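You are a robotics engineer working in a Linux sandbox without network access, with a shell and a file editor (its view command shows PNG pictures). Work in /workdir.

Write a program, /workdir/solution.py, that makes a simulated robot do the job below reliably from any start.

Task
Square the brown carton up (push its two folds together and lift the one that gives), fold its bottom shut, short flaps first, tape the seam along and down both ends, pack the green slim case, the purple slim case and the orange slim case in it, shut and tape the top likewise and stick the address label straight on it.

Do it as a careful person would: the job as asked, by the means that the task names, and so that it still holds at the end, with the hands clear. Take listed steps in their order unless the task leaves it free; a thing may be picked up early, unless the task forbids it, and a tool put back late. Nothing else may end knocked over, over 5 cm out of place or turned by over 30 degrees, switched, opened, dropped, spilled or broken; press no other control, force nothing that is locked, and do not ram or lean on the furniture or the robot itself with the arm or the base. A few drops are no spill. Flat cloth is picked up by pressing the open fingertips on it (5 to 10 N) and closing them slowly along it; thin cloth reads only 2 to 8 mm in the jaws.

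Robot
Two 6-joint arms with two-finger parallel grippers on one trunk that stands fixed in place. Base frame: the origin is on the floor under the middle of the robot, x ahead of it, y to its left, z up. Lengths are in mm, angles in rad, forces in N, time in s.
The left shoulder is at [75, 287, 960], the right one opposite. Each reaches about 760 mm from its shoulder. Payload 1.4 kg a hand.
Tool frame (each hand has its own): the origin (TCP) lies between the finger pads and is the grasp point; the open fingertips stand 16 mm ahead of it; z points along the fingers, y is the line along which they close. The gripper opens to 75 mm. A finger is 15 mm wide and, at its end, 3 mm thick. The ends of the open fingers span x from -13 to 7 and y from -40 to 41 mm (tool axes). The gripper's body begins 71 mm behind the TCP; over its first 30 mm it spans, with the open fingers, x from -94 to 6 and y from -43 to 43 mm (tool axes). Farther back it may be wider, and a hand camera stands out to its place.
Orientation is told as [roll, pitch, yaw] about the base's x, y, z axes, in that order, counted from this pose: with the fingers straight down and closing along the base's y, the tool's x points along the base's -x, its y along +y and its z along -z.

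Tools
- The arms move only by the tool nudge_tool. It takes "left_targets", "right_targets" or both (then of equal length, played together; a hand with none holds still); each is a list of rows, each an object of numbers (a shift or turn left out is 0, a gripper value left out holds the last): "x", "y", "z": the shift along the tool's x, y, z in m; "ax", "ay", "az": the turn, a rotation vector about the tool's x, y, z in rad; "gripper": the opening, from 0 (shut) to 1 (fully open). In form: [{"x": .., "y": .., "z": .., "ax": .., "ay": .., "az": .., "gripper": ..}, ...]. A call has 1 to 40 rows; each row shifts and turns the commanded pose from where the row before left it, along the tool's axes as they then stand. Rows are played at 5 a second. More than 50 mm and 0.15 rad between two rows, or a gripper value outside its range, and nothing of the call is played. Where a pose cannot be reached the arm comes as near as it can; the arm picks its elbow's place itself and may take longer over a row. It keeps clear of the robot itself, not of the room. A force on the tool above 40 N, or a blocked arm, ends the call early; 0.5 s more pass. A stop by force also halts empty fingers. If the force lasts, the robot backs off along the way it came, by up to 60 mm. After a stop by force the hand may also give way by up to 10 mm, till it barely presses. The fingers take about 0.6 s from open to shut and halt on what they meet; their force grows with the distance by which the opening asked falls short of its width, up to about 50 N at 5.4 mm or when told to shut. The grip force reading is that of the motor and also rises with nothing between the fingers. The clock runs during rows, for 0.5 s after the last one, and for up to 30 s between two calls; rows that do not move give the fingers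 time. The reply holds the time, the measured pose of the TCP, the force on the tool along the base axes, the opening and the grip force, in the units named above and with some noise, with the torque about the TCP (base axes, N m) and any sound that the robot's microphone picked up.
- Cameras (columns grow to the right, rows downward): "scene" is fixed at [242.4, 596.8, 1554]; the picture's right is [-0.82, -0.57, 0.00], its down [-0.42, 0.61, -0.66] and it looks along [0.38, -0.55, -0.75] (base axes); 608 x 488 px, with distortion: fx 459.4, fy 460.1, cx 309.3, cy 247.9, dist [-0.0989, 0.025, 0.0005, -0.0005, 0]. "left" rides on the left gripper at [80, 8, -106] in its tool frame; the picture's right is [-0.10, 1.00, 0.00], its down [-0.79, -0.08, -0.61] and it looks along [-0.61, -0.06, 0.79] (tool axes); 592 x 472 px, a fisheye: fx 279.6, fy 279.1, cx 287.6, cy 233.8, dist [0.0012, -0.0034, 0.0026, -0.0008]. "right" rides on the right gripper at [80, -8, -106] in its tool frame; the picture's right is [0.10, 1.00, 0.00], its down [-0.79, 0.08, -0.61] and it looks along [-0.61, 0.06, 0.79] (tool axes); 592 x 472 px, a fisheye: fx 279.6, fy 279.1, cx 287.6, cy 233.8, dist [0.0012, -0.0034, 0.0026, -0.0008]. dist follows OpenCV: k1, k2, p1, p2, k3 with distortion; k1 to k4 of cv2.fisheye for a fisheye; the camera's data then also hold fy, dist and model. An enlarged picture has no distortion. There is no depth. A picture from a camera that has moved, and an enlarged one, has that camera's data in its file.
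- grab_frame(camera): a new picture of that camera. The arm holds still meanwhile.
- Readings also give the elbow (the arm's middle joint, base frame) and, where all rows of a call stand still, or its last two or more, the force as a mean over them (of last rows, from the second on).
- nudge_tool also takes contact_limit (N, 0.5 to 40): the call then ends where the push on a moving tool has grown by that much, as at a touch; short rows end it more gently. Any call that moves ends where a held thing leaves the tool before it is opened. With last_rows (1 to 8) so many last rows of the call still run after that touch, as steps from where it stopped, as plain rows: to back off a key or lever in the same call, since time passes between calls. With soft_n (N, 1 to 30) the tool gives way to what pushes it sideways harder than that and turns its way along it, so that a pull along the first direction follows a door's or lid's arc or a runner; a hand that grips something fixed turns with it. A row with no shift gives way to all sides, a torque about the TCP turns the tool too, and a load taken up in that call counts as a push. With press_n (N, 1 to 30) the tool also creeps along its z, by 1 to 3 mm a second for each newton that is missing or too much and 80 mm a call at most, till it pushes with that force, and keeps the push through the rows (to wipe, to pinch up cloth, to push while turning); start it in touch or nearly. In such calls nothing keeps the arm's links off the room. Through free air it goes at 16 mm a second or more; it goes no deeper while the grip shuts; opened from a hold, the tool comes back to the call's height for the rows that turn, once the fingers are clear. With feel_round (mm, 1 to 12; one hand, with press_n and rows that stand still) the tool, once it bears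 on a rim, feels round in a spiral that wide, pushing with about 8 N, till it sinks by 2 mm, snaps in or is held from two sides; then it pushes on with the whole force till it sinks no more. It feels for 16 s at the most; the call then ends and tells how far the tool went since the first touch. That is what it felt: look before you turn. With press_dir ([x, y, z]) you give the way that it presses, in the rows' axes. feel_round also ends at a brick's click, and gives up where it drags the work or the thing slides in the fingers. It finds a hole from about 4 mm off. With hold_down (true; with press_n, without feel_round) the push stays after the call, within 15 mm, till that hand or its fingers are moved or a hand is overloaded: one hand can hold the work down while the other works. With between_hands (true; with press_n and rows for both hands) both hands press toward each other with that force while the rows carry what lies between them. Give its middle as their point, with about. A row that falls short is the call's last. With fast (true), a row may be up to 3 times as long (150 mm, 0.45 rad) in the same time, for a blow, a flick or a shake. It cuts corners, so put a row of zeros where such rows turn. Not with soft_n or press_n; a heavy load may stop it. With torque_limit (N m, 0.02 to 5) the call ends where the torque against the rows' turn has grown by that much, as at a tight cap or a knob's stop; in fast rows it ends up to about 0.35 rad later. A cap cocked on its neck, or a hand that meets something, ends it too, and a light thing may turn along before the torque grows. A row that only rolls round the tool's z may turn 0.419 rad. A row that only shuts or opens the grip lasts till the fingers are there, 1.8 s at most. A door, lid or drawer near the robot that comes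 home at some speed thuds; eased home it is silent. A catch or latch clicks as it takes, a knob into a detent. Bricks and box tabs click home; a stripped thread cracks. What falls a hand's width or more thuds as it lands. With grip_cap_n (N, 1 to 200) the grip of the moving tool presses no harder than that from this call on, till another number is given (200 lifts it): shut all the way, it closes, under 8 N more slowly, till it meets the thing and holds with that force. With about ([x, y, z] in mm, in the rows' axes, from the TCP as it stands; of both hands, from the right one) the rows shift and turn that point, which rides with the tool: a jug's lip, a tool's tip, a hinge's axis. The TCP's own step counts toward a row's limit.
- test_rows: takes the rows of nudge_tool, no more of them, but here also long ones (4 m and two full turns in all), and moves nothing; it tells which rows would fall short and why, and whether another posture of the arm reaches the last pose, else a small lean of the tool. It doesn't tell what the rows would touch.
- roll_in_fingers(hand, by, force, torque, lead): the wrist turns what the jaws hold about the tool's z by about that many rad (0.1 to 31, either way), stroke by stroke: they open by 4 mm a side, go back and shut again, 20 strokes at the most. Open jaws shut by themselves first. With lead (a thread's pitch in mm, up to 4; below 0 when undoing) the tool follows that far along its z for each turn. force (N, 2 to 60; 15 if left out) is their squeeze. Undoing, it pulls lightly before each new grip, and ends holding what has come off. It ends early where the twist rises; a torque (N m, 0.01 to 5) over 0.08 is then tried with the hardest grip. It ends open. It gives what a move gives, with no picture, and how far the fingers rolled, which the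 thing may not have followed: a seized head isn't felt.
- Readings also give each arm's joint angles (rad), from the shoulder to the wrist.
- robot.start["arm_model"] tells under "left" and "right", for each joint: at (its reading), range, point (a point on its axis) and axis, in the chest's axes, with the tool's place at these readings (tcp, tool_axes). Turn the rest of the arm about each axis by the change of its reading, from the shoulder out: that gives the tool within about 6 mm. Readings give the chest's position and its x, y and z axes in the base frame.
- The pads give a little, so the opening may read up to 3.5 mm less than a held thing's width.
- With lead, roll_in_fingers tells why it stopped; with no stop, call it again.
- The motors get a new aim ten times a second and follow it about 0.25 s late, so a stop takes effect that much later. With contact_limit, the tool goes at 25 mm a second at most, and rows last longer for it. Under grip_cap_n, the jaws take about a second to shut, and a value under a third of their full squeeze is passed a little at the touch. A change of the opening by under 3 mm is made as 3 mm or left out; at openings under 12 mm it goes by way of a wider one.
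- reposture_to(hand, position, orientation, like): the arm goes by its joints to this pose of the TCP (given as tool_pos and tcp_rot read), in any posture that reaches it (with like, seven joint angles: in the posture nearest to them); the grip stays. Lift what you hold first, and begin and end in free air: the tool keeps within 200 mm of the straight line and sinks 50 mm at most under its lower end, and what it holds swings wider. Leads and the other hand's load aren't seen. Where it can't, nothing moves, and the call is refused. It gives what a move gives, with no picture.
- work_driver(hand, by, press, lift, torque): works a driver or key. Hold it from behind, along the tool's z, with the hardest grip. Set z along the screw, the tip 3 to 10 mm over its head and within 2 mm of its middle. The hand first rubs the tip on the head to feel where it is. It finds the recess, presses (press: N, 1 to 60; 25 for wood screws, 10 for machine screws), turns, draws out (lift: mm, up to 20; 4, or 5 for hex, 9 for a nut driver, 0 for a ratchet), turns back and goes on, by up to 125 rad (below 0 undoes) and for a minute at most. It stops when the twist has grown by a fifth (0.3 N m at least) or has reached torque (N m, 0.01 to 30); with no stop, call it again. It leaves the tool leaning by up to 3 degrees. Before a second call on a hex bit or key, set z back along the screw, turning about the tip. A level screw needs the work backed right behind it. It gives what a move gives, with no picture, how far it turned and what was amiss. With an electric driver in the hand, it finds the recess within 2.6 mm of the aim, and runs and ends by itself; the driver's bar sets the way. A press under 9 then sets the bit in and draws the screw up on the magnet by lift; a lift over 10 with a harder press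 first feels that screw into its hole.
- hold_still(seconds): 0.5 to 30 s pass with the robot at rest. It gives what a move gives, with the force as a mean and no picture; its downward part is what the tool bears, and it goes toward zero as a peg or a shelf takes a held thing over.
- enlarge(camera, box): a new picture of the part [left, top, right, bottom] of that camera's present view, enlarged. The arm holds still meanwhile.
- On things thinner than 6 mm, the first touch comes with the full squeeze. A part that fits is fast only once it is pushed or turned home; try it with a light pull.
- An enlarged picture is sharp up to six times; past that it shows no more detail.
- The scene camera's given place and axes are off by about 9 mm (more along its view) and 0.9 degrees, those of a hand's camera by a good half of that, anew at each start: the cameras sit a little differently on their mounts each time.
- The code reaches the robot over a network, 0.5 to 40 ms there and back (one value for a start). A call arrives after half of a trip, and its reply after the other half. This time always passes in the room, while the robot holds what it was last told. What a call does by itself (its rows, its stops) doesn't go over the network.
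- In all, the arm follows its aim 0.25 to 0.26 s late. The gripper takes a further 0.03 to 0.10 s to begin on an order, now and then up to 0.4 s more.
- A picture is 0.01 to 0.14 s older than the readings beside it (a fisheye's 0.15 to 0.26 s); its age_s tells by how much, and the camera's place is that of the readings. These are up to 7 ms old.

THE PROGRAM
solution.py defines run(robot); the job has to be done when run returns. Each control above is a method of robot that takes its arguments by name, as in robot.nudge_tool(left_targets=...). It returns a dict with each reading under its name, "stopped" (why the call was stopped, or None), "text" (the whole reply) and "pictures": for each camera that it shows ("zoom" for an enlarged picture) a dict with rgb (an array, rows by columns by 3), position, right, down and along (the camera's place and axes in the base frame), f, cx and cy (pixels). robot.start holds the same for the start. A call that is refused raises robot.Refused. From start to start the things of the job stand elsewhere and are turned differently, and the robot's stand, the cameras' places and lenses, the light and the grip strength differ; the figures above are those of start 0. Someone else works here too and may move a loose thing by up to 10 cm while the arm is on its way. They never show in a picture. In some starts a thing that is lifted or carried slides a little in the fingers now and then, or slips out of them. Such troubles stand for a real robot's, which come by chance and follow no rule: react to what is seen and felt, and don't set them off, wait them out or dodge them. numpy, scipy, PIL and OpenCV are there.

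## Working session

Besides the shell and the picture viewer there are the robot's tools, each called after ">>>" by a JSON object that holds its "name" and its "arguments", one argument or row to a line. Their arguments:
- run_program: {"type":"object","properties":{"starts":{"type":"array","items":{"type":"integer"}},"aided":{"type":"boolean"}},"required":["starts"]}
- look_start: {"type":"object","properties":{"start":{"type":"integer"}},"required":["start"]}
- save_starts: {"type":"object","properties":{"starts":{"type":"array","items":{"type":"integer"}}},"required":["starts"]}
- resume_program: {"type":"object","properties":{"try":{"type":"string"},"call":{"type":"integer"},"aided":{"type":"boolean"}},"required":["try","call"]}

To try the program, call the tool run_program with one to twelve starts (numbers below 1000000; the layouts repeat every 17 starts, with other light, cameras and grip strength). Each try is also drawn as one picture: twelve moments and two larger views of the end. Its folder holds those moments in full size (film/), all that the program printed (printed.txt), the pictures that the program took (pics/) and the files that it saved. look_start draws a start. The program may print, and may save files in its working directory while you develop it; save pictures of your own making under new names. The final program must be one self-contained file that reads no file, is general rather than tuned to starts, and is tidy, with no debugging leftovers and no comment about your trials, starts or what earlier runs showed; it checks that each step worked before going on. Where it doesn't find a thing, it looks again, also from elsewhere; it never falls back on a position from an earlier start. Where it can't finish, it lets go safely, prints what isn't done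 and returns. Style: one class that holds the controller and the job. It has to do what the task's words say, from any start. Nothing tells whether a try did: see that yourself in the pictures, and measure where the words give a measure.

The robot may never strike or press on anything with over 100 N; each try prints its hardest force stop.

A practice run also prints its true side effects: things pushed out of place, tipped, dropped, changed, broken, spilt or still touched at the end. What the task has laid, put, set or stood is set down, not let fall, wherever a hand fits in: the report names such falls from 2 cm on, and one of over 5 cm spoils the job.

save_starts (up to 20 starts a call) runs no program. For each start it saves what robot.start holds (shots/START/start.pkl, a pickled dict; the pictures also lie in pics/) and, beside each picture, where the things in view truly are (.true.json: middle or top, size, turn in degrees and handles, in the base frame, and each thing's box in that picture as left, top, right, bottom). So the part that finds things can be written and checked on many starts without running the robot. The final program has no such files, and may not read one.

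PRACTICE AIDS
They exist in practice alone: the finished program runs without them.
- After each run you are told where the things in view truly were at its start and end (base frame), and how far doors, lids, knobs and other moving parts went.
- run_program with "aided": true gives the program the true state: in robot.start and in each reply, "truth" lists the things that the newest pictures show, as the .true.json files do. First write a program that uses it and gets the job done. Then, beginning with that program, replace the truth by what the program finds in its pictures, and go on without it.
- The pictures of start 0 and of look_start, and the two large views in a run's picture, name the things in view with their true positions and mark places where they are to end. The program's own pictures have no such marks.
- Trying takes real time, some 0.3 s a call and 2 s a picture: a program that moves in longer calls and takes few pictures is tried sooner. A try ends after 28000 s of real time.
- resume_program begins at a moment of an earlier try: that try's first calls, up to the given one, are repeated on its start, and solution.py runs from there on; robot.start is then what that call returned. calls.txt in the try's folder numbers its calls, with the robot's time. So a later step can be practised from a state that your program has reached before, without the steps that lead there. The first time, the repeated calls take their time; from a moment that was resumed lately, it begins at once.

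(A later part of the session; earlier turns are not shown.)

```bash
cd /workdir; ls; ls src dev; wc -l src/*; cat solution.py
```

```text
core.py
dev
log.txt
pics
runs
shots
solution.py
src
start0
dev:
F
L
T
__pycache__
a.png
ba.py
base.py
build.py
cal2.py
clear.py
dd.py
dry.py
fake.py
fitcal.py
fitk.py
gap.py
h.py
job.py
kin.py
kin0.py
l.sh
last.sh
lay.py
m0.png
m1.png
m2.png
mo.py
mont.py
ov.py
pv.py
py
rect.py
s1.py
s2.py
s3.py
s4.py
s4a.py
s5.py
tab.py

src:
0_geometry.py
1_vision.py
2_shapes.py
4_motion.py
5_find.py
6_open.py
7_close.py
8_tape.py
9_pack.py
  140 src/0_geometry.py
  142 src/1_vision.py
  219 src/2_shapes.py
  291 src/4_motion.py
   53 src/5_find.py
  189 src/6_open.py
   97 src/7_close.py
  192 src/8_tape.py
   92 src/9_pack.py
 1415 total
import sys; sys.path.insert(0,'/workdir/dev')
from h import *
def pre(s): s.packing=vec(385,15,0)
def chk2(s): assert s.T()['centre'][2]<800
def back(s): s.park('right'); s.carry(s.work)
def run(robot): auto(robot,[0,pre,'turn_over',chk2,'pack',back])
```

```bash
cd /workdir; cat src/0_geometry.py src/2_shapes.py src/4_motion.py
```

```text
"""Sets up a flat carton, packs three cases into it, tapes it shut and labels it.

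Lengths are in mm, forces in N, joint angles in rad and all other angles in degrees.
"""
from collections import namedtuple

import cv2
import numpy as np
from scipy.optimize import lsq_linear
from scipy.spatial.transform import Rotation

HANDS = ('left', 'right')
CAMERAS = HANDS + ('scene',)
SIDE = {'left': 1, 'right': -1}
X, Y, UP = np.eye(3)
ZERO = np.zeros(3)
FINGERS_DOWN = np.diag([-1., 1., -1.])
TABLE = 740.

# The arms: joint ranges, servo stiffness (N m/rad), and the lag that friction leaves when a joint moves up or down.
LOW = np.array([-2.583, -1.536, 0.45, -1.536, 0.035, -2.059])
HIGH = np.array([3.019, 2.059, 3.054, 1.536, 3.107, 2.059])
STIFFNESS = np.array([80., 80., 80., 10., 10., 10.])
FRICTION_UP = np.array([7.5, 16.5, 15., 15.5, 15.5, 15.5]) / 1000
FRICTION_DOWN = np.array([-5., -21., -18., -19., -15., -12.]) / 1000
# What the motors do not read: the links' give per N m of gravity and per rad of servo lag, and the first joint's play.
SAG = np.radians([0., .05, .03, .27, .63, 1.3])
FLEX = np.array([.05, .05, .03, .11, .17, .2])
PLAY = np.array([.0022, 0., 0., 0., 0., 0.])
TIP = np.array([-1., 0., 16.])

# The tool point `at` is to be at p, with the tool's axes R, and to push with `force` there.
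Aim = namedtuple('Aim', 'p R at force grip', defaults=(TIP, ZERO, None))


def vec(*values):
    return np.array(values, float)


def length(v):
    return float(np.sqrt(np.dot(v, v)))


def unit(v):
    return np.asarray(v, float) / length(v)


def cross(a, b):
    return vec(a[1] * b[2] - a[2] * b[1], a[2] * b[0] - a[0] * b[2], a[0] * b[1] - a[1] * b[0])


def cos(degrees):
    return np.cos(np.radians(degrees))


def sin(degrees):
    return np.sin(np.radians(degrees))


def heading(v):
    return float(np.degrees(np.arctan2(v[1], v[0])))


def matrix(rotation_vector):
    return cv2.Rodrigues(np.asarray(rotation_vector, float))[0]


def rotvec(R):
    return Rotation.from_matrix(R).as_rotvec()


def turn(axis, degrees):
    return matrix(unit(axis) * np.radians(degrees))


def leaned(x, top=ZERO):
    """Tool axes with the fingers down and x along `x`, then the wrist leaned toward `top` by its length in degrees."""
    x = unit(x)
    return matrix(np.radians(cross(UP, top))) @ np.column_stack([x, cross(-UP, x), -UP])


def shifted(aim, by=ZERO, **changes):
    return aim._replace(**{'p': aim.p + by, 'grip': None, **changes})


def chain(hand, q):
    """The joints' places and axes, and the TCP with the tool's axes."""
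    s = SIDE[hand]
    base = vec(60, 300 * s, 960)
    swing = matrix(UP * -s * q[0])
    upper, fore, wrist = (swing @ matrix(Y * angle) for angle in np.cumsum(q[1:4]))
    neck = wrist @ matrix(X * -s * (q[4] - np.pi / 2))
    tool = neck @ matrix(UP * -s * q[5])
    shoulder = base + 20 * swing[:, 0]
    elbow = shoulder + 264 * upper[:, 2]
    pitch = elbow + fore @ vec(-60, 0, 245)
    centre = pitch + 74 * wrist[:, 2]
    axes = [-s * UP, swing[:, 1], swing[:, 1], swing[:, 1], -s * wrist[:, 0], -s * neck[:, 2]]
    places = [base, shoulder, elbow, pitch, centre, centre]
    return np.array(places), np.array(axes), centre + tool @ vec(44, 0, 166.3), tool


def forward(hand, q):
    return chain(hand, q)[2:]


def jacobian(hand, q, at=ZERO):
    """Motion of the tool point `at` (m) and turn of the tool per rad of each joint."""
    places, axes, p, R = chain(hand, q)
    return np.vstack([np.cross(axes, (p + R @ at - places) / 1000).T, axes.T])


def inverse(hand, p, R):
    s = SIDE[hand]
    centre = p - R @ vec(44, 0, 166.3) - vec(60, 300 * s, 960)
    yaw = np.arctan2(centre[1], centre[0])
    M = matrix(UP * -yaw) @ R
    pitch = (np.arctan2(M[0, 2], M[2, 2]) + .5) % (2 * np.pi) - .5
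    side = -np.arcsin(np.clip(M[1, 2], -1, 1))
    N = matrix(X * -side) @ matrix(Y * -pitch) @ M
    out, high = np.hypot(*centre[:2]) - 20 - 74 * np.sin(pitch), centre[2] - 74 * np.cos(pitch)
    fore = np.hypot(60, 245)
    bend = np.arccos(np.clip((out ** 2 + high ** 2 - 264 ** 2 - fore ** 2) / (2 * 264 * fore), -1, 1))
    q2 = np.arctan2(out, high) - np.arctan2(fore * np.sin(bend), 264 + fore * np.cos(bend))
    q3 = bend + np.arctan2(60, 245)
    return vec(-s * yaw, q2, q3, pitch - q2 - q3, np.pi / 2 - s * side, -s * np.arctan2(N[1, 0], N[0, 0]))


def gravity(hand, q):
    """The torque of the arm's own weight on each joint."""
    places, axes, p, R = chain(hand, q)
    centres = np.vstack([(places[1:4] + places[2:5]) / 2, places[4], p + R @ vec(-35, 0, -95)])
    weights = np.triu(np.tile(9.81 * vec(1.2, 1., .4, .4, .7), (6, 1)), -1)
    levers = (weights @ centres - weights.sum(1)[:, None] * places) / 1000
    return (np.cross(levers, -UP) * axes).sum(1)


def flex(hand, q, lag):
    """How far the links stand from where the motors read them, their fixed offsets aside."""
    return SAG * gravity(hand, q) - FLEX * lag - PLAY * np.tanh(lag / .003)


def ramp(values, zero, one):
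    return np.clip((values - zero) / (one - zero), 0, 1)


def table_colour(shot):
    """The commonest colourless shade on the table in this picture."""
    where = project(shot, block(np.arange(360, 640, 8), np.arange(-380, 580, 8), (TABLE,))).round().astype(int)
    where = where[((where >= 0) & (where < shot['rgb'].shape[1::-1])).all(1)]
    where = where[~hidden(shot, 5)[where[:, 1], where[:, 0]]]
    colours = np.log(cv2.blur(shot['rgb'], (3, 3))[where[:, 1], where[:, 0]] + 3.)
    colours = colours[colours[:, 1] > np.percentile(colours[:, 1], 80) - .45]
    warmth = colours[:, 0] - colours[:, 2]
    return np.median(colours[warmth < np.percentile(warmth, 15) + .12], 0)


def likeness(shot, kind):
    """Per pixel: 1 where it has the colour of `kind`, -1 where it has not, 0 where the picture cannot tell."""
    raw = cv2.GaussianBlur(shot['rgb'].astype(np.float32), (0, 0), .8)
    red, green, blue = np.moveaxis(np.log(raw + 3) - shot['table'], 2, 0)
    a, b = red - green, green - blue
    lit = ramp(np.maximum(red, green), -1.5, -1.1)
    if kind == 'card':
        match = (2 * ramp(b, .07, .23) * ramp(a, -.05, .05) - 1) * ramp(a, .6, .5) * lit
    elif kind == 'tape':
        match = 2 * ramp(b, .45, .65) * ramp(a, .2, .3) - 1
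    elif kind == 'red':
        match = 2 * ramp(a - b, .2, .45) * ramp(a, .25, .45) * ramp(b, -.25, -.15) * lit - 1
    elif kind == 'orange':
        match = 2 * ramp(a, .3, .5) * ramp(a - .6 * b, .1, .25) * ramp(b, .15, .3) - 1
    elif kind == 'green':
        match = 2 * ramp(a, -.08, -.22) * ramp(green, -.1, -.3) - 1
    elif kind == 'purple':
        match = 2 * ramp(b, -.1, -.3) * ramp(a, 0, .08) - 1
    else:
        white = ramp(blue, .12, .32) * ramp(abs(b), .25, .15)
        match = 2 * cv2.morphologyEx(white, cv2.MORPH_CLOSE, np.ones((7, 7))) - 1
    return (match * ~hidden(shot, 3) * (raw.max(2) > 6)).astype(np.float32)


def sample(shot, image, points):
    """The image's values at a grid of points in the room; 0 outside the picture."""
    ahead = (points - shot['place']) @ shot['axes'][:, 2] > .3 * np.linalg.norm(points - shot['place'], axis=-1)
    return cv2.remap(image, project(shot, points).astype(np.float32), None, cv2.INTER_LINEAR) * ahead.astype(np.float32)


def plane(centre, u, v, half_u, half_v, step):
    a, b = np.meshgrid(np.arange(-half_u, half_u + 1, step), np.arange(-half_v, half_v + 1, step))
    return centre + a[..., None] * u + b[..., None] * v


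def sweep(shots, kind, size, centre, reach):
    """Middle and heading of the level rectangle near `centre` that best shows the colour, with none of it around."""
    maps = [likeness(shot, kind) for shot in shots]
    inner, outer = (tuple(side // 4 + rim | 1 for side in size) for rim in (0, 10))
    best = []
    for angle in range(-90, 90, 6):
        grid = plane(centre, *turn(UP, angle)[:, :2].T, reach, reach, 4)
        votes = sum(sample(shot, image, grid) for shot, image in zip(shots, maps))
        within, around = (cv2.boxFilter(np.maximum(votes, 0), -1, box, normalize=False) for box in (inner, outer))
        score = cv2.blur(votes, inner) - (around - within) / (np.prod(outer) - np.prod(inner))
        best.append((score.max(), *grid.reshape(-1, 3)[score.argmax()], angle))
    return np.array(max(best)[1:])


def window(shot, kind, centre, radius):
    """The colour's likeness as a lens without distortion would see it round `centre`, and that lens."""
    ahead = unit(centre - shot['place'])
    right = unit(cross(shot['axes'][:, 1], ahead))
    axes = np.column_stack([right, cross(ahead, right), ahead])
    distance = max(length(centre - shot['place']), .7 * radius)
    grid = plane(shot['place'] + distance * ahead, right, axes[:, 1], radius, radius, radius / 200)[:401, :401]
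    return sample(shot, likeness(shot, kind), grid), shot['place'], axes, 200 * distance / radius


def outline(view, parts):
    image, place, axes, focal = view
    mask = np.zeros(image.shape, np.uint8)
    for part in parts:
        local = (part - place) @ axes
        corners = 200 + focal * local[:, :2] / np.maximum(local[:, 2:], 20)
        cv2.fillConvexPoly(mask, cv2.convexHull((16 * corners).astype(np.int32)), 1, cv2.LINE_8, 4)
    return mask


def fit(shots, kind, shape, start, steps, radius):
    """The values near `start` for which the convex parts of shape(*values) best cover the colour in all pictures.

    Also gives the share of the shape that shows the colour, from -1 to 1, in the pictures that see it.
    """
    views = [window(shot, kind, np.vstack(shape(*start)).mean(0), radius) for shot in shots]

    def score(values):
        parts = shape(*values)
        return sum(np.vdot(view[0], outline(view, parts)) for view in views)

    values, best = np.array(start, float), score(start)
    for scale in .5 ** np.arange(6):
        for _ in range(12):
            before = values
            for step in np.diag(steps)[np.nonzero(steps)] * scale:
                for trial in (values + step, values - step):
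                    if (found := score(trial)) > best + 30 * scale:
                        values, best = trial, found
                        break
            if values is before:
                break
    masks = [outline(view, shape(*values)) for view in views]
    seen = sum(np.vdot(abs(view[0]), mask) for view, mask in zip(views, masks))
    return values, best / max(seen, .25 * max(mask.sum() for mask in masks), 1)


def lying(points, x, y, z, angle):
    """Points of a thing's own frame, for that thing at this place and heading."""
    return points @ turn(UP, angle).T + vec(x, y, z)


def axes_of(place):
    """A thing's origin, and the level directions along and across its heading."""
    return vec(*place[:3]), *turn(UP, place[3])[:, :2].T


def disc(x, y, radius, zs):
    return np.array([(x + radius * cos(t), y + radius * sin(t), z) for t in range(0, 360, 20) for z in zs])


def carton_panels(centre, u, v, w, upper=(0, 0, 0, 0), lower=(0, 0, 0, 0)):
    """Walls and flaps of the carton, whose axis is w; the flaps' angles are those at +u, -u, +v and -v."""
    panels = []
    walls = ((u, 113, v, 88, 47), (-u, 113, v, 88, 47), (v, 88, u, 113, 50.5), (-v, 88, u, 113, 50.5))
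    for (out, away, along, half, high), *angles in zip(walls, upper, lower):
        edge = centre + out * away + np.outer((-1, 1), along) * half
        hinge = centre + out * away + np.outer((-1, 1), along) * (half - 9)
        panels.append(np.vstack([edge + w * high, edge - w * high]))
        for end, angle in zip((w, -w), angles):
            panels.append(np.vstack([hinge + end * high, hinge + end * (high + 86 * cos(angle)) - out * 86 * sin(angle)]))
    return panels


def flat_shape(*place):
    return [lying(block((-135.5, 135.5), (-194, 194), (1, 10)), *place)]


def tube_shape(x, y, z, angle, lower, lean, left, right):
    """The carton lying on a short wall, open toward the robot, its long walls leaning to the left by `lean`."""
    foot, ahead, v = axes_of((x, y, z, angle))
    u = UP * cos(lean) + v * sin(lean)
    return carton_panels(foot + 113 * u, u, v, -ahead, (0, 0, left, right), (lower,) * 4)


def standing_shape(x, y, z, angle, lower, *upper):
    """The carton with its axis upright, z being the height of its walls' middle."""
    middle, u, v = axes_of((x, y, z, angle))
    return carton_panels(middle, u, v, UP, upper, (lower,) * 4)


def case_shape(*place):
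    halves = (77, 18, 11), (69, 26, 11), (69, 18, 19), (73.5, 22.5, 15.5)
    return [lying(np.vstack([block((-a, a), (-b, b), (19 - c, 19 + c)) for a, b, c in halves]), *place)]


def gun_shape(*place):
    """The tape gun's red parts, handle and hub; its origin is under the handle's middle and it heads for its roller."""
    return [lying(block((-62, 62), (-11, 11), (17, 41)), *place), lying(disc(126, 25, 37, (55, 57)), *place)]


def label_shape(*place):
    return [lying(block((-57, 57), (-38, 38), (75,)), *place)]


# Colour, shape, size and height of the patch to search for, and the radius that holds the thing.
THINGS = {'flat carton': ('card', flat_shape, (271, 386), 8, 280), 'tape gun': ('red', gun_shape, (124, 24), 35, 190),
          'address label': ('white', label_shape, (114, 76), 75, 110),
          **{colour + ' case': (colour, case_shape, (150, 50), 25, 130) for colour in ('green', 'purple', 'orange')}}
CASES = ('green case', 'purple case', 'orange case')


def leftover(shots, parts):
    """The share of card that shows just outside these parts."""
    outside = inside = 0
    for shot in shots:
        view = window(shot, 'card', np.vstack(parts).mean(0), 290)
        mask = outline(view, parts)
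        rim = cv2.dilate(mask, np.ones((41, 41))) - cv2.dilate(mask, np.ones((7, 7)))
        outside += (view[0][rim > 0] > .5).sum()
        inside += (view[0][mask > 0] > .5).sum()
    return outside / max(inside, 1)


def tape_shown(shots, top, u, v):
    """For the near end, the seam and the far end, bit by bit: 1 where it shows tape, -1 where bare card, 0 where unseen."""
    maps = [likeness(shot, 'tape') for shot in shots]
    faces = (-u, -UP, (10, 27, 44)), (UP, u, range(-100, 101, 20)), (u, -UP, (10, 27, 44))
    shown = []
    for out, along, places in faces:
        grids = [plane(top + 113.5 * u * (out @ u) + along * place, along, v, 4, 12, 2) for place in places]
        seen = np.array([[sample(shot, image, grid).mean() * (unit(shot['place'] - grid[0, 0]) @ out > .2) for grid in grids]
                         for shot, image in zip(shots, maps)])
        shown.append(np.where(seen.max(0) > .3, seen.max(0), seen.min(0)))
    return shown


# How the fingers' sloping edge meets each flap as it folds: the flap's angle, the offset along its hinge, the edge's
# rise, swing and roll, the flap's distance from the fingertips, and the downward force.
FOLDS = {'far': ((0, -10, 17, 15, 10, 34, 9), (12, -10, 17, 15, 10, 32, 9), (45, -10, 17, 15, 10, 26, 6),
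                 (80, -10, 28, 15, 10, 22, 5), (120, -10, 47, 9, 6, 22, 5)),
         'near': ((0, -12, 17, 18, -18, 34, 9), (12, -12, 17, 18, -18, 32, 9), (45, -12, 17, 18, -18, 26, 6),
< truncated lines 349-366 >
...obot = robot
        self.reading = dict(robot.start)
        self.sounds = []
        self.errors = dict(zip(CAMERAS, np.zeros(SPREAD.shape)))
        self.greys, self.places, self.twists = {}, {}, {}
        self.table, self.work, self.packing, self.room, self.gun_home = TABLE, None, None, None, None
        self.roller_at, self.aside = ROLLER, 0.
        self.load = {hand: (0., ZERO) for hand in HANDS}
        self.sent, self.lead, self.aim, self.wanted = {}, {}, {}, {}
        self.stand_still()

    @staticmethod
    def require(condition, trouble):
        if not condition:
            raise RuntimeError(trouble)

    # ---- Moving the arms ----

    def call(self, control, **arguments):
        try:
            reply = getattr(self.robot, control)(**arguments)
        except self.robot.Refused as refusal:
            raise RuntimeError(f'{control} was refused: {refusal}') from None
        self.reading.update({name: value for name, value in reply.items() if name != 'pictures'})
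        self.sounds += [line for line in reply['text'].split('\n') if line.startswith('heard')]
        return reply

    def motors(self, hand):
        return np.delete(self.reading[hand + '_joint angles'], 2)

    def joints(self, hand):
        """The joints' true angles."""
        q = self.motors(hand)
        return q + self.errors[hand][:6] + flex(hand, q, self.sent[hand] - q)

    def point(self, hand, at=None):
        p, R = forward(hand, self.joints(hand))
        return p + R @ (self.aim[hand].at if at is None else at)

    def opening(self, hand):
        return self.reading[hand + '_grip_width']

    def stand_still(self):
        """Takes the arms' present places as their aims, as the robot does after a stop."""
        for hand in HANDS:
            self.sent[hand], self.lead[hand] = self.motors(hand), np.zeros(6)
            self.aim_here(hand)

    def aim_here(self, hand, force=ZERO):
        self.wanted[hand] = self.joints(hand)
        p, R = forward(hand, self.wanted[hand])
        self.aim[hand] = Aim(p + R @ TIP, R, TIP, force)

    def lag_for(self, hand, q, aim):
        """The servo lag that bears the hand's load and makes the aim's force."""
        weight, centre = self.load[hand]
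        torque = jacobian(hand, q, aim.at)[:3].T @ aim.force + weight * jacobian(hand, q, centre)[2]
        return torque / STIFFNESS

    def joint_range(self, hand):
        return LOW + self.errors[hand][:6] + .04, HIGH + self.errors[hand][:6] - .04

    def slack(self, hand, aim):
        """How far (rad) an aim keeps inside the joints' ranges."""
        q = inverse(hand, aim.p - aim.R @ aim.at, aim.R)
        low, high = self.joint_range(hand)
        return min((q - low).min(), (high - q).min())

    def roomiest(self, hand, aims, enough=.15):
        """The first aim with enough slack, or else the one with the most."""
        return max(aims, key=lambda aim: min(self.slack(hand, aim), enough))

    def solve(self, hand, aim, near):
        """True joint angles for an aim. Where the joints run out, the tool's axes give way before its point does."""
        q = inverse(hand, aim.p - aim.R @ aim.at, aim.R)
        low, high = self.joint_range(hand)
        if (q > low).all() and (q < high).all():
            return q
        q, weights = np.clip(near, low, high), vec(1, 1, 1, .03, .03, .03)
        for _ in range(30):
            p, R = forward(hand, q)
            miss = np.r_[(aim.p - p - R @ aim.at) / 1000, rotvec(aim.R @ R.T)] * weights
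            system = np.vstack([jacobian(hand, q, aim.at) * weights[:, None], .01 * np.eye(6)])
            bounds = np.maximum(low - q, -.2), np.minimum(high - q, .2)
            step = lsq_linear(system, np.r_[miss, np.zeros(6)], bounds, 'bvls').x
            q = q + step
            if abs(step).max() < 5e-4:
                break
        return q

    def command_for(self, hand, q, aim):
        """Motor angles that bring the joints to q against friction, load and the aim's force."""
        self.lead[hand] = np.clip(self.lead[hand] + 12 * (q - self.wanted[hand]), np.minimum(FRICTION_DOWN, self.lead[hand]),
                                  np.maximum(FRICTION_UP, self.lead[hand]))
        self.wanted[hand] = q
        lag = self.lead[hand] + self.lag_for(hand, q, aim)
        return np.clip(q - self.errors[hand][:6] - flex(hand, q, lag) + lag, LOW + .003, HIGH - .003)

    def leg(self, ends, step, swing, by_joints):
        """The motor angles of each hand on its way to its next aim."""
        starts, count = {}, 1
        for hand, end in ends.items():
            old, q = self.aim[hand], self.wanted[hand]
            start = Aim(old.p + old.R @ (end.at - old.at), old.R, end.at, old.force)
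            spin = rotvec(start.R.T @ end.R)
            travel = self.solve(hand, end, np.clip(inverse(hand, end.p - end.R @ end.at, end.R), LOW, HIGH)) - q if by_joints else 0
            starts[hand] = start, spin, q, travel
            count = max(count, length(end.p - start.p) / step, length(end.force - start.force) / 4,
                        np.degrees(max(length(spin), np.abs(travel).max())) / swing)
        count = int(np.ceil(count - 1e-6))
        for share in np.arange(1, count + 1) / count:
            row = {}
            for hand, (start, spin, q, travel) in starts.items():
                end = self.aim[hand] = ends[hand]
                aim = Aim(start.p + share * (end.p - start.p), start.R @ matrix(share * spin), end.at,
                          start.force + share * (end.force - start.force))
                q = q + share * travel if by_joints else self.solve(hand, aim, self.wanted[hand])
                row[hand] = self.command_for(hand, q, aim), end.grip
            yield row

    def rows_to(self, targets):
        """Rows for nudge_tool that lead to these motor angles, each within the tool's limits."""
        count = 1
        while True:
            rows = {hand: [] for hand in targets}
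            for hand, (q, grip) in targets.items():
                poses = [forward(hand, angles) for angles in np.linspace(self.sent[hand], q, count + 1)]
                for (p0, R0), (p1, R1) in zip(poses, poses[1:]):
                    rows[hand].append(np.r_[R0.T @ (p1 - p0) / 1000, rotvec(R0.T @ R1)].round(9))
            if all(length(row[:3]) < .049 and length(row[3:]) < .148 for hand in rows for row in rows[hand]):
                break
            count += 1
        for hand, (q, grip) in targets.items():
            self.sent[hand] = q
            opening = {} if grip is None else {'gripper': float(np.clip(grip / 75, 0, 1))}
            rows[hand] = [dict(zip(('x', 'y', 'z', 'ax', 'ay', 'az'), row.tolist()), **opening) for row in rows[hand]]
        return rows

    def move(self, left=None, right=None, step=25, swing=6, rest=1, by_joints=False, **options):
        """Takes each hand through its aim or list of aims, `step` mm and `swing` degrees a row at most."""
        ways = {hand: [way] if isinstance(way, Aim) else list(way) for hand, way in zip(HANDS, (left, right)) if way}
        rows = {hand: [] for hand in ways}
        for i in range(max(map(len, ways.values()))):
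            for targets in self.leg({hand: way[min(i, len(way) - 1)] for hand, way in ways.items()}, step, swing, by_joints):
                for hand, more in self.rows_to(targets).items():
                    rows[hand] += more
        rows = {hand: rows[hand] + [{'x': 0.}] * rest for hand in rows}
        for first in range(0, len(next(iter(rows.values()))), 40):
            reply = self.call('nudge_tool', **{hand + '_targets': rows[hand][first:first + 40] for hand in rows}, **options)
            if reply['stopped']:
                self.stand_still()
                raise RuntimeError(f"the arms were stopped: {reply['stopped']}")
            if 'out of reach' in reply['text']:
                self.regain_command(ways)
                self.require(all(length(self.point(hand, way[-1].at) - way[-1].p) < 20 for hand, way in ways.items()),
                             'an arm could not reach its place')
                return

    def regain_command(self, hands):
        """After rows fell short, orders the arms to where they stand, so that their command is known again."""
        for hand in hands:
            self.call('reposture_to', hand=hand, position=list(self.reading[hand + '_tool_pos']),
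                      orientation=list(self.reading[hand + '_tcp_rot']))
            self.sent[hand], self.lead[hand] = self.motors(hand), np.zeros(6)
            self.aim_here(hand)

    def go(self, hand, *aims, **options):
        self.move(**{hand: aims}, **options)

    def together(self, *stages, **options):
        """Moves through stages that each hold an aim for both hands."""
        self.move(**{hand: [stage[hand] for stage in stages] for hand in stages[0]}, **options)

    def grip(self, hands, opening, cap=200):
        self.move(**{hand: shifted(self.aim[hand], grip=opening) for hand in hands}, rest=5, grip_cap_n=cap)

    def settle(self, *hands, within=1.2):
        """Corrects what friction has left of the way to the aims."""
        for _ in range(4):
            off = [hand for hand in hands if length(self.point(hand) - self.aim[hand].p) > within]
            if not off:
                return
            for hand in off:
                miss = self.wanted[hand] - self.joints(hand)
                lead = self.lead[hand] + miss
                fresh = (miss * lead <= 0) | (abs(lead) < .006)
                lead = np.where(fresh, .7 * np.where(miss > 0, FRICTION_UP, FRICTION_DOWN), lead)
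                lead = np.where(abs(miss) < .002, self.lead[hand], lead)
                self.lead[hand] = np.clip(lead, 2.2 * FRICTION_DOWN, 2.2 * FRICTION_UP)
            self.move(**{hand: shifted(self.aim[hand]) for hand in off})

    def push(self, hand):
        """The force at the aim's point that the arm exerts beyond friction and load."""
        q, aim = self.motors(hand), self.aim[hand]
        lag = self.sent[hand] - q - self.lead[hand] - self.lag_for(hand, q, aim._replace(force=ZERO))
        J = jacobian(hand, q, aim.at)[:3]
        return np.linalg.solve(J @ (J.T / STIFFNESS[:, None]), J @ lag)

    def touch(self, aims, way, force, search=24):
        """Moves each hand on from its aim along `way` till it is held back, and presses there with `force`."""
        going = dict(aims)
        for depth in range(4, search + 1, 5):
            self.move(**{hand: shifted(aim, way * depth) for hand, aim in going.items()}, step=8)
            going = {hand: aim for hand, aim in going.items() if (self.aim[hand].p - self.point(hand)) @ way < 3.5}
            if not going:
                break
        self.require(not going, 'a hand did not meet what it reached for')
        self.move(**{hand: shifted(aim, way * ((self.point(hand) - aim.p) @ way), force=aim.force + way * force)
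                     for hand, aim in aims.items()})

    def posture(self, hand, degrees, grip=0):
        return Aim(*forward(hand, np.radians(degrees)), ZERO, grip=grip)

    def park(self, *hands, grip=0):
        self.move(**{hand: self.posture(hand, SURVEY[hand][0], grip) for hand in hands}, by_joints=True)

    # ---- Calibration ----

    def look(self, camera):
        """A new picture with the camera's true place and axes."""
        shot = dict(self.call('grab_frame', camera=camera)['pictures'][camera], camera=camera, table=self.greys.get(camera))
        shot['arms'] = {hand: (self.joints(hand), self.opening(hand)) for hand in HANDS}
        p, R = forward('left', self.joints('left'))
        shot['screens'] = [part @ R.T + p for part in HELD_GUN] if self.load['left'][0] else []
        place, axes = shot['position'], np.column_stack([shot['right'], shot['down'], shot['along']])
        if camera in HANDS:
            p, R = self.reading[camera + '_tool_pos'], self.reading[camera + '_tcp_rot']
            R = Rotation.from_euler('xyz', R).as_matrix() @ FINGERS_DOWN
            place, axes = R.T @ (place - p), R.T @ axes
            shot['angles'] = self.joints(camera) - self.errors[camera][:6]
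        shot['mount'] = place, Rotation.from_matrix(axes).as_matrix()
        return self.placed(shot, self.errors[camera])

    @staticmethod
    def placed(shot, error):
        p, R = forward(shot['camera'], shot['angles'] + error[:6]) if 'angles' in shot else (ZERO, np.eye(3))
        place, axes = shot['mount']
        return dict(shot, place=p + R @ (place + error[6:9]), axes=R @ matrix(error[9:12]) @ axes, stretch=error[12])

    def survey(self):
        """Pictures of the room from many postures of both arms."""
        self.park(*HANDS)
        shots = [self.look('scene')]
        for hand in HANDS:
            for degrees in SURVEY[hand][1:]:
                self.go(hand, self.posture(hand, degrees), by_joints=True, step=45, swing=8, rest=2)
                shots.append(self.look(hand))
            self.park(hand)
        return shots

    def calibrate(self):
        """Fits the joint offsets and camera mounts so that all sightings of each landmark meet."""
        shots = self.survey()
        picture, landmark, ray = sightings(shots)
        camera = np.array([CAMERAS.index(shot['camera']) for shot in shots])
        angle = np.arccos(ray[:, 2]) + 1e-9
        free = np.flatnonzero(SPREAD)

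        def errors(x):
            return np.bincount(free, x * SPREAD.flat[free], SPREAD.size).reshape(SPREAD.shape)

        def misses(x, weights):
            error = errors(x)
            views = [self.placed(shot, error[c]) for shot, c in zip(shots, camera)]
            wide = angle * (1 + error[camera[picture], 12])
            local = np.column_stack([ray[:, :2] * (np.sin(wide) / np.sin(angle))[:, None], np.cos(wide)])
            directions = (np.array([view['axes'] for view in views])[picture] @ local[:, :, None])[:, :, 0]
            return ray_misses(np.array([view['place'] for view in views])[picture], directions, landmark, weights ** 2)

        def residuals(x, weights, scale):
            return np.r_[(misses(x, weights) * weights[:, None]).ravel() / (5 * scale), x]

        x, weights = np.zeros(len(free)), np.ones(len(ray))
        for scale in np.geomspace(.04, .002, 12):
            for _ in range(3):
                miss = np.linalg.norm(misses(x, weights), axis=1)
                weights = 1 / (1 + (miss / (2 * scale)) ** 2)
            now = residuals(x, weights, scale)
            J = np.array([residuals(x + 1e-3 * nudge, weights, scale) - now for nudge in np.eye(len(x))]).T * 1e3
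            x = x - np.linalg.solve(J.T @ J, J.T @ now)
        self.require(np.median(miss) < .005, 'the cameras could not be calibrated')
        self.errors = dict(zip(CAMERAS, errors(x)))
        for hand in HANDS:
            self.aim_here(hand)
        self.greys = {camera: table_colour(self.look(camera)) for camera in CAMERAS}
```

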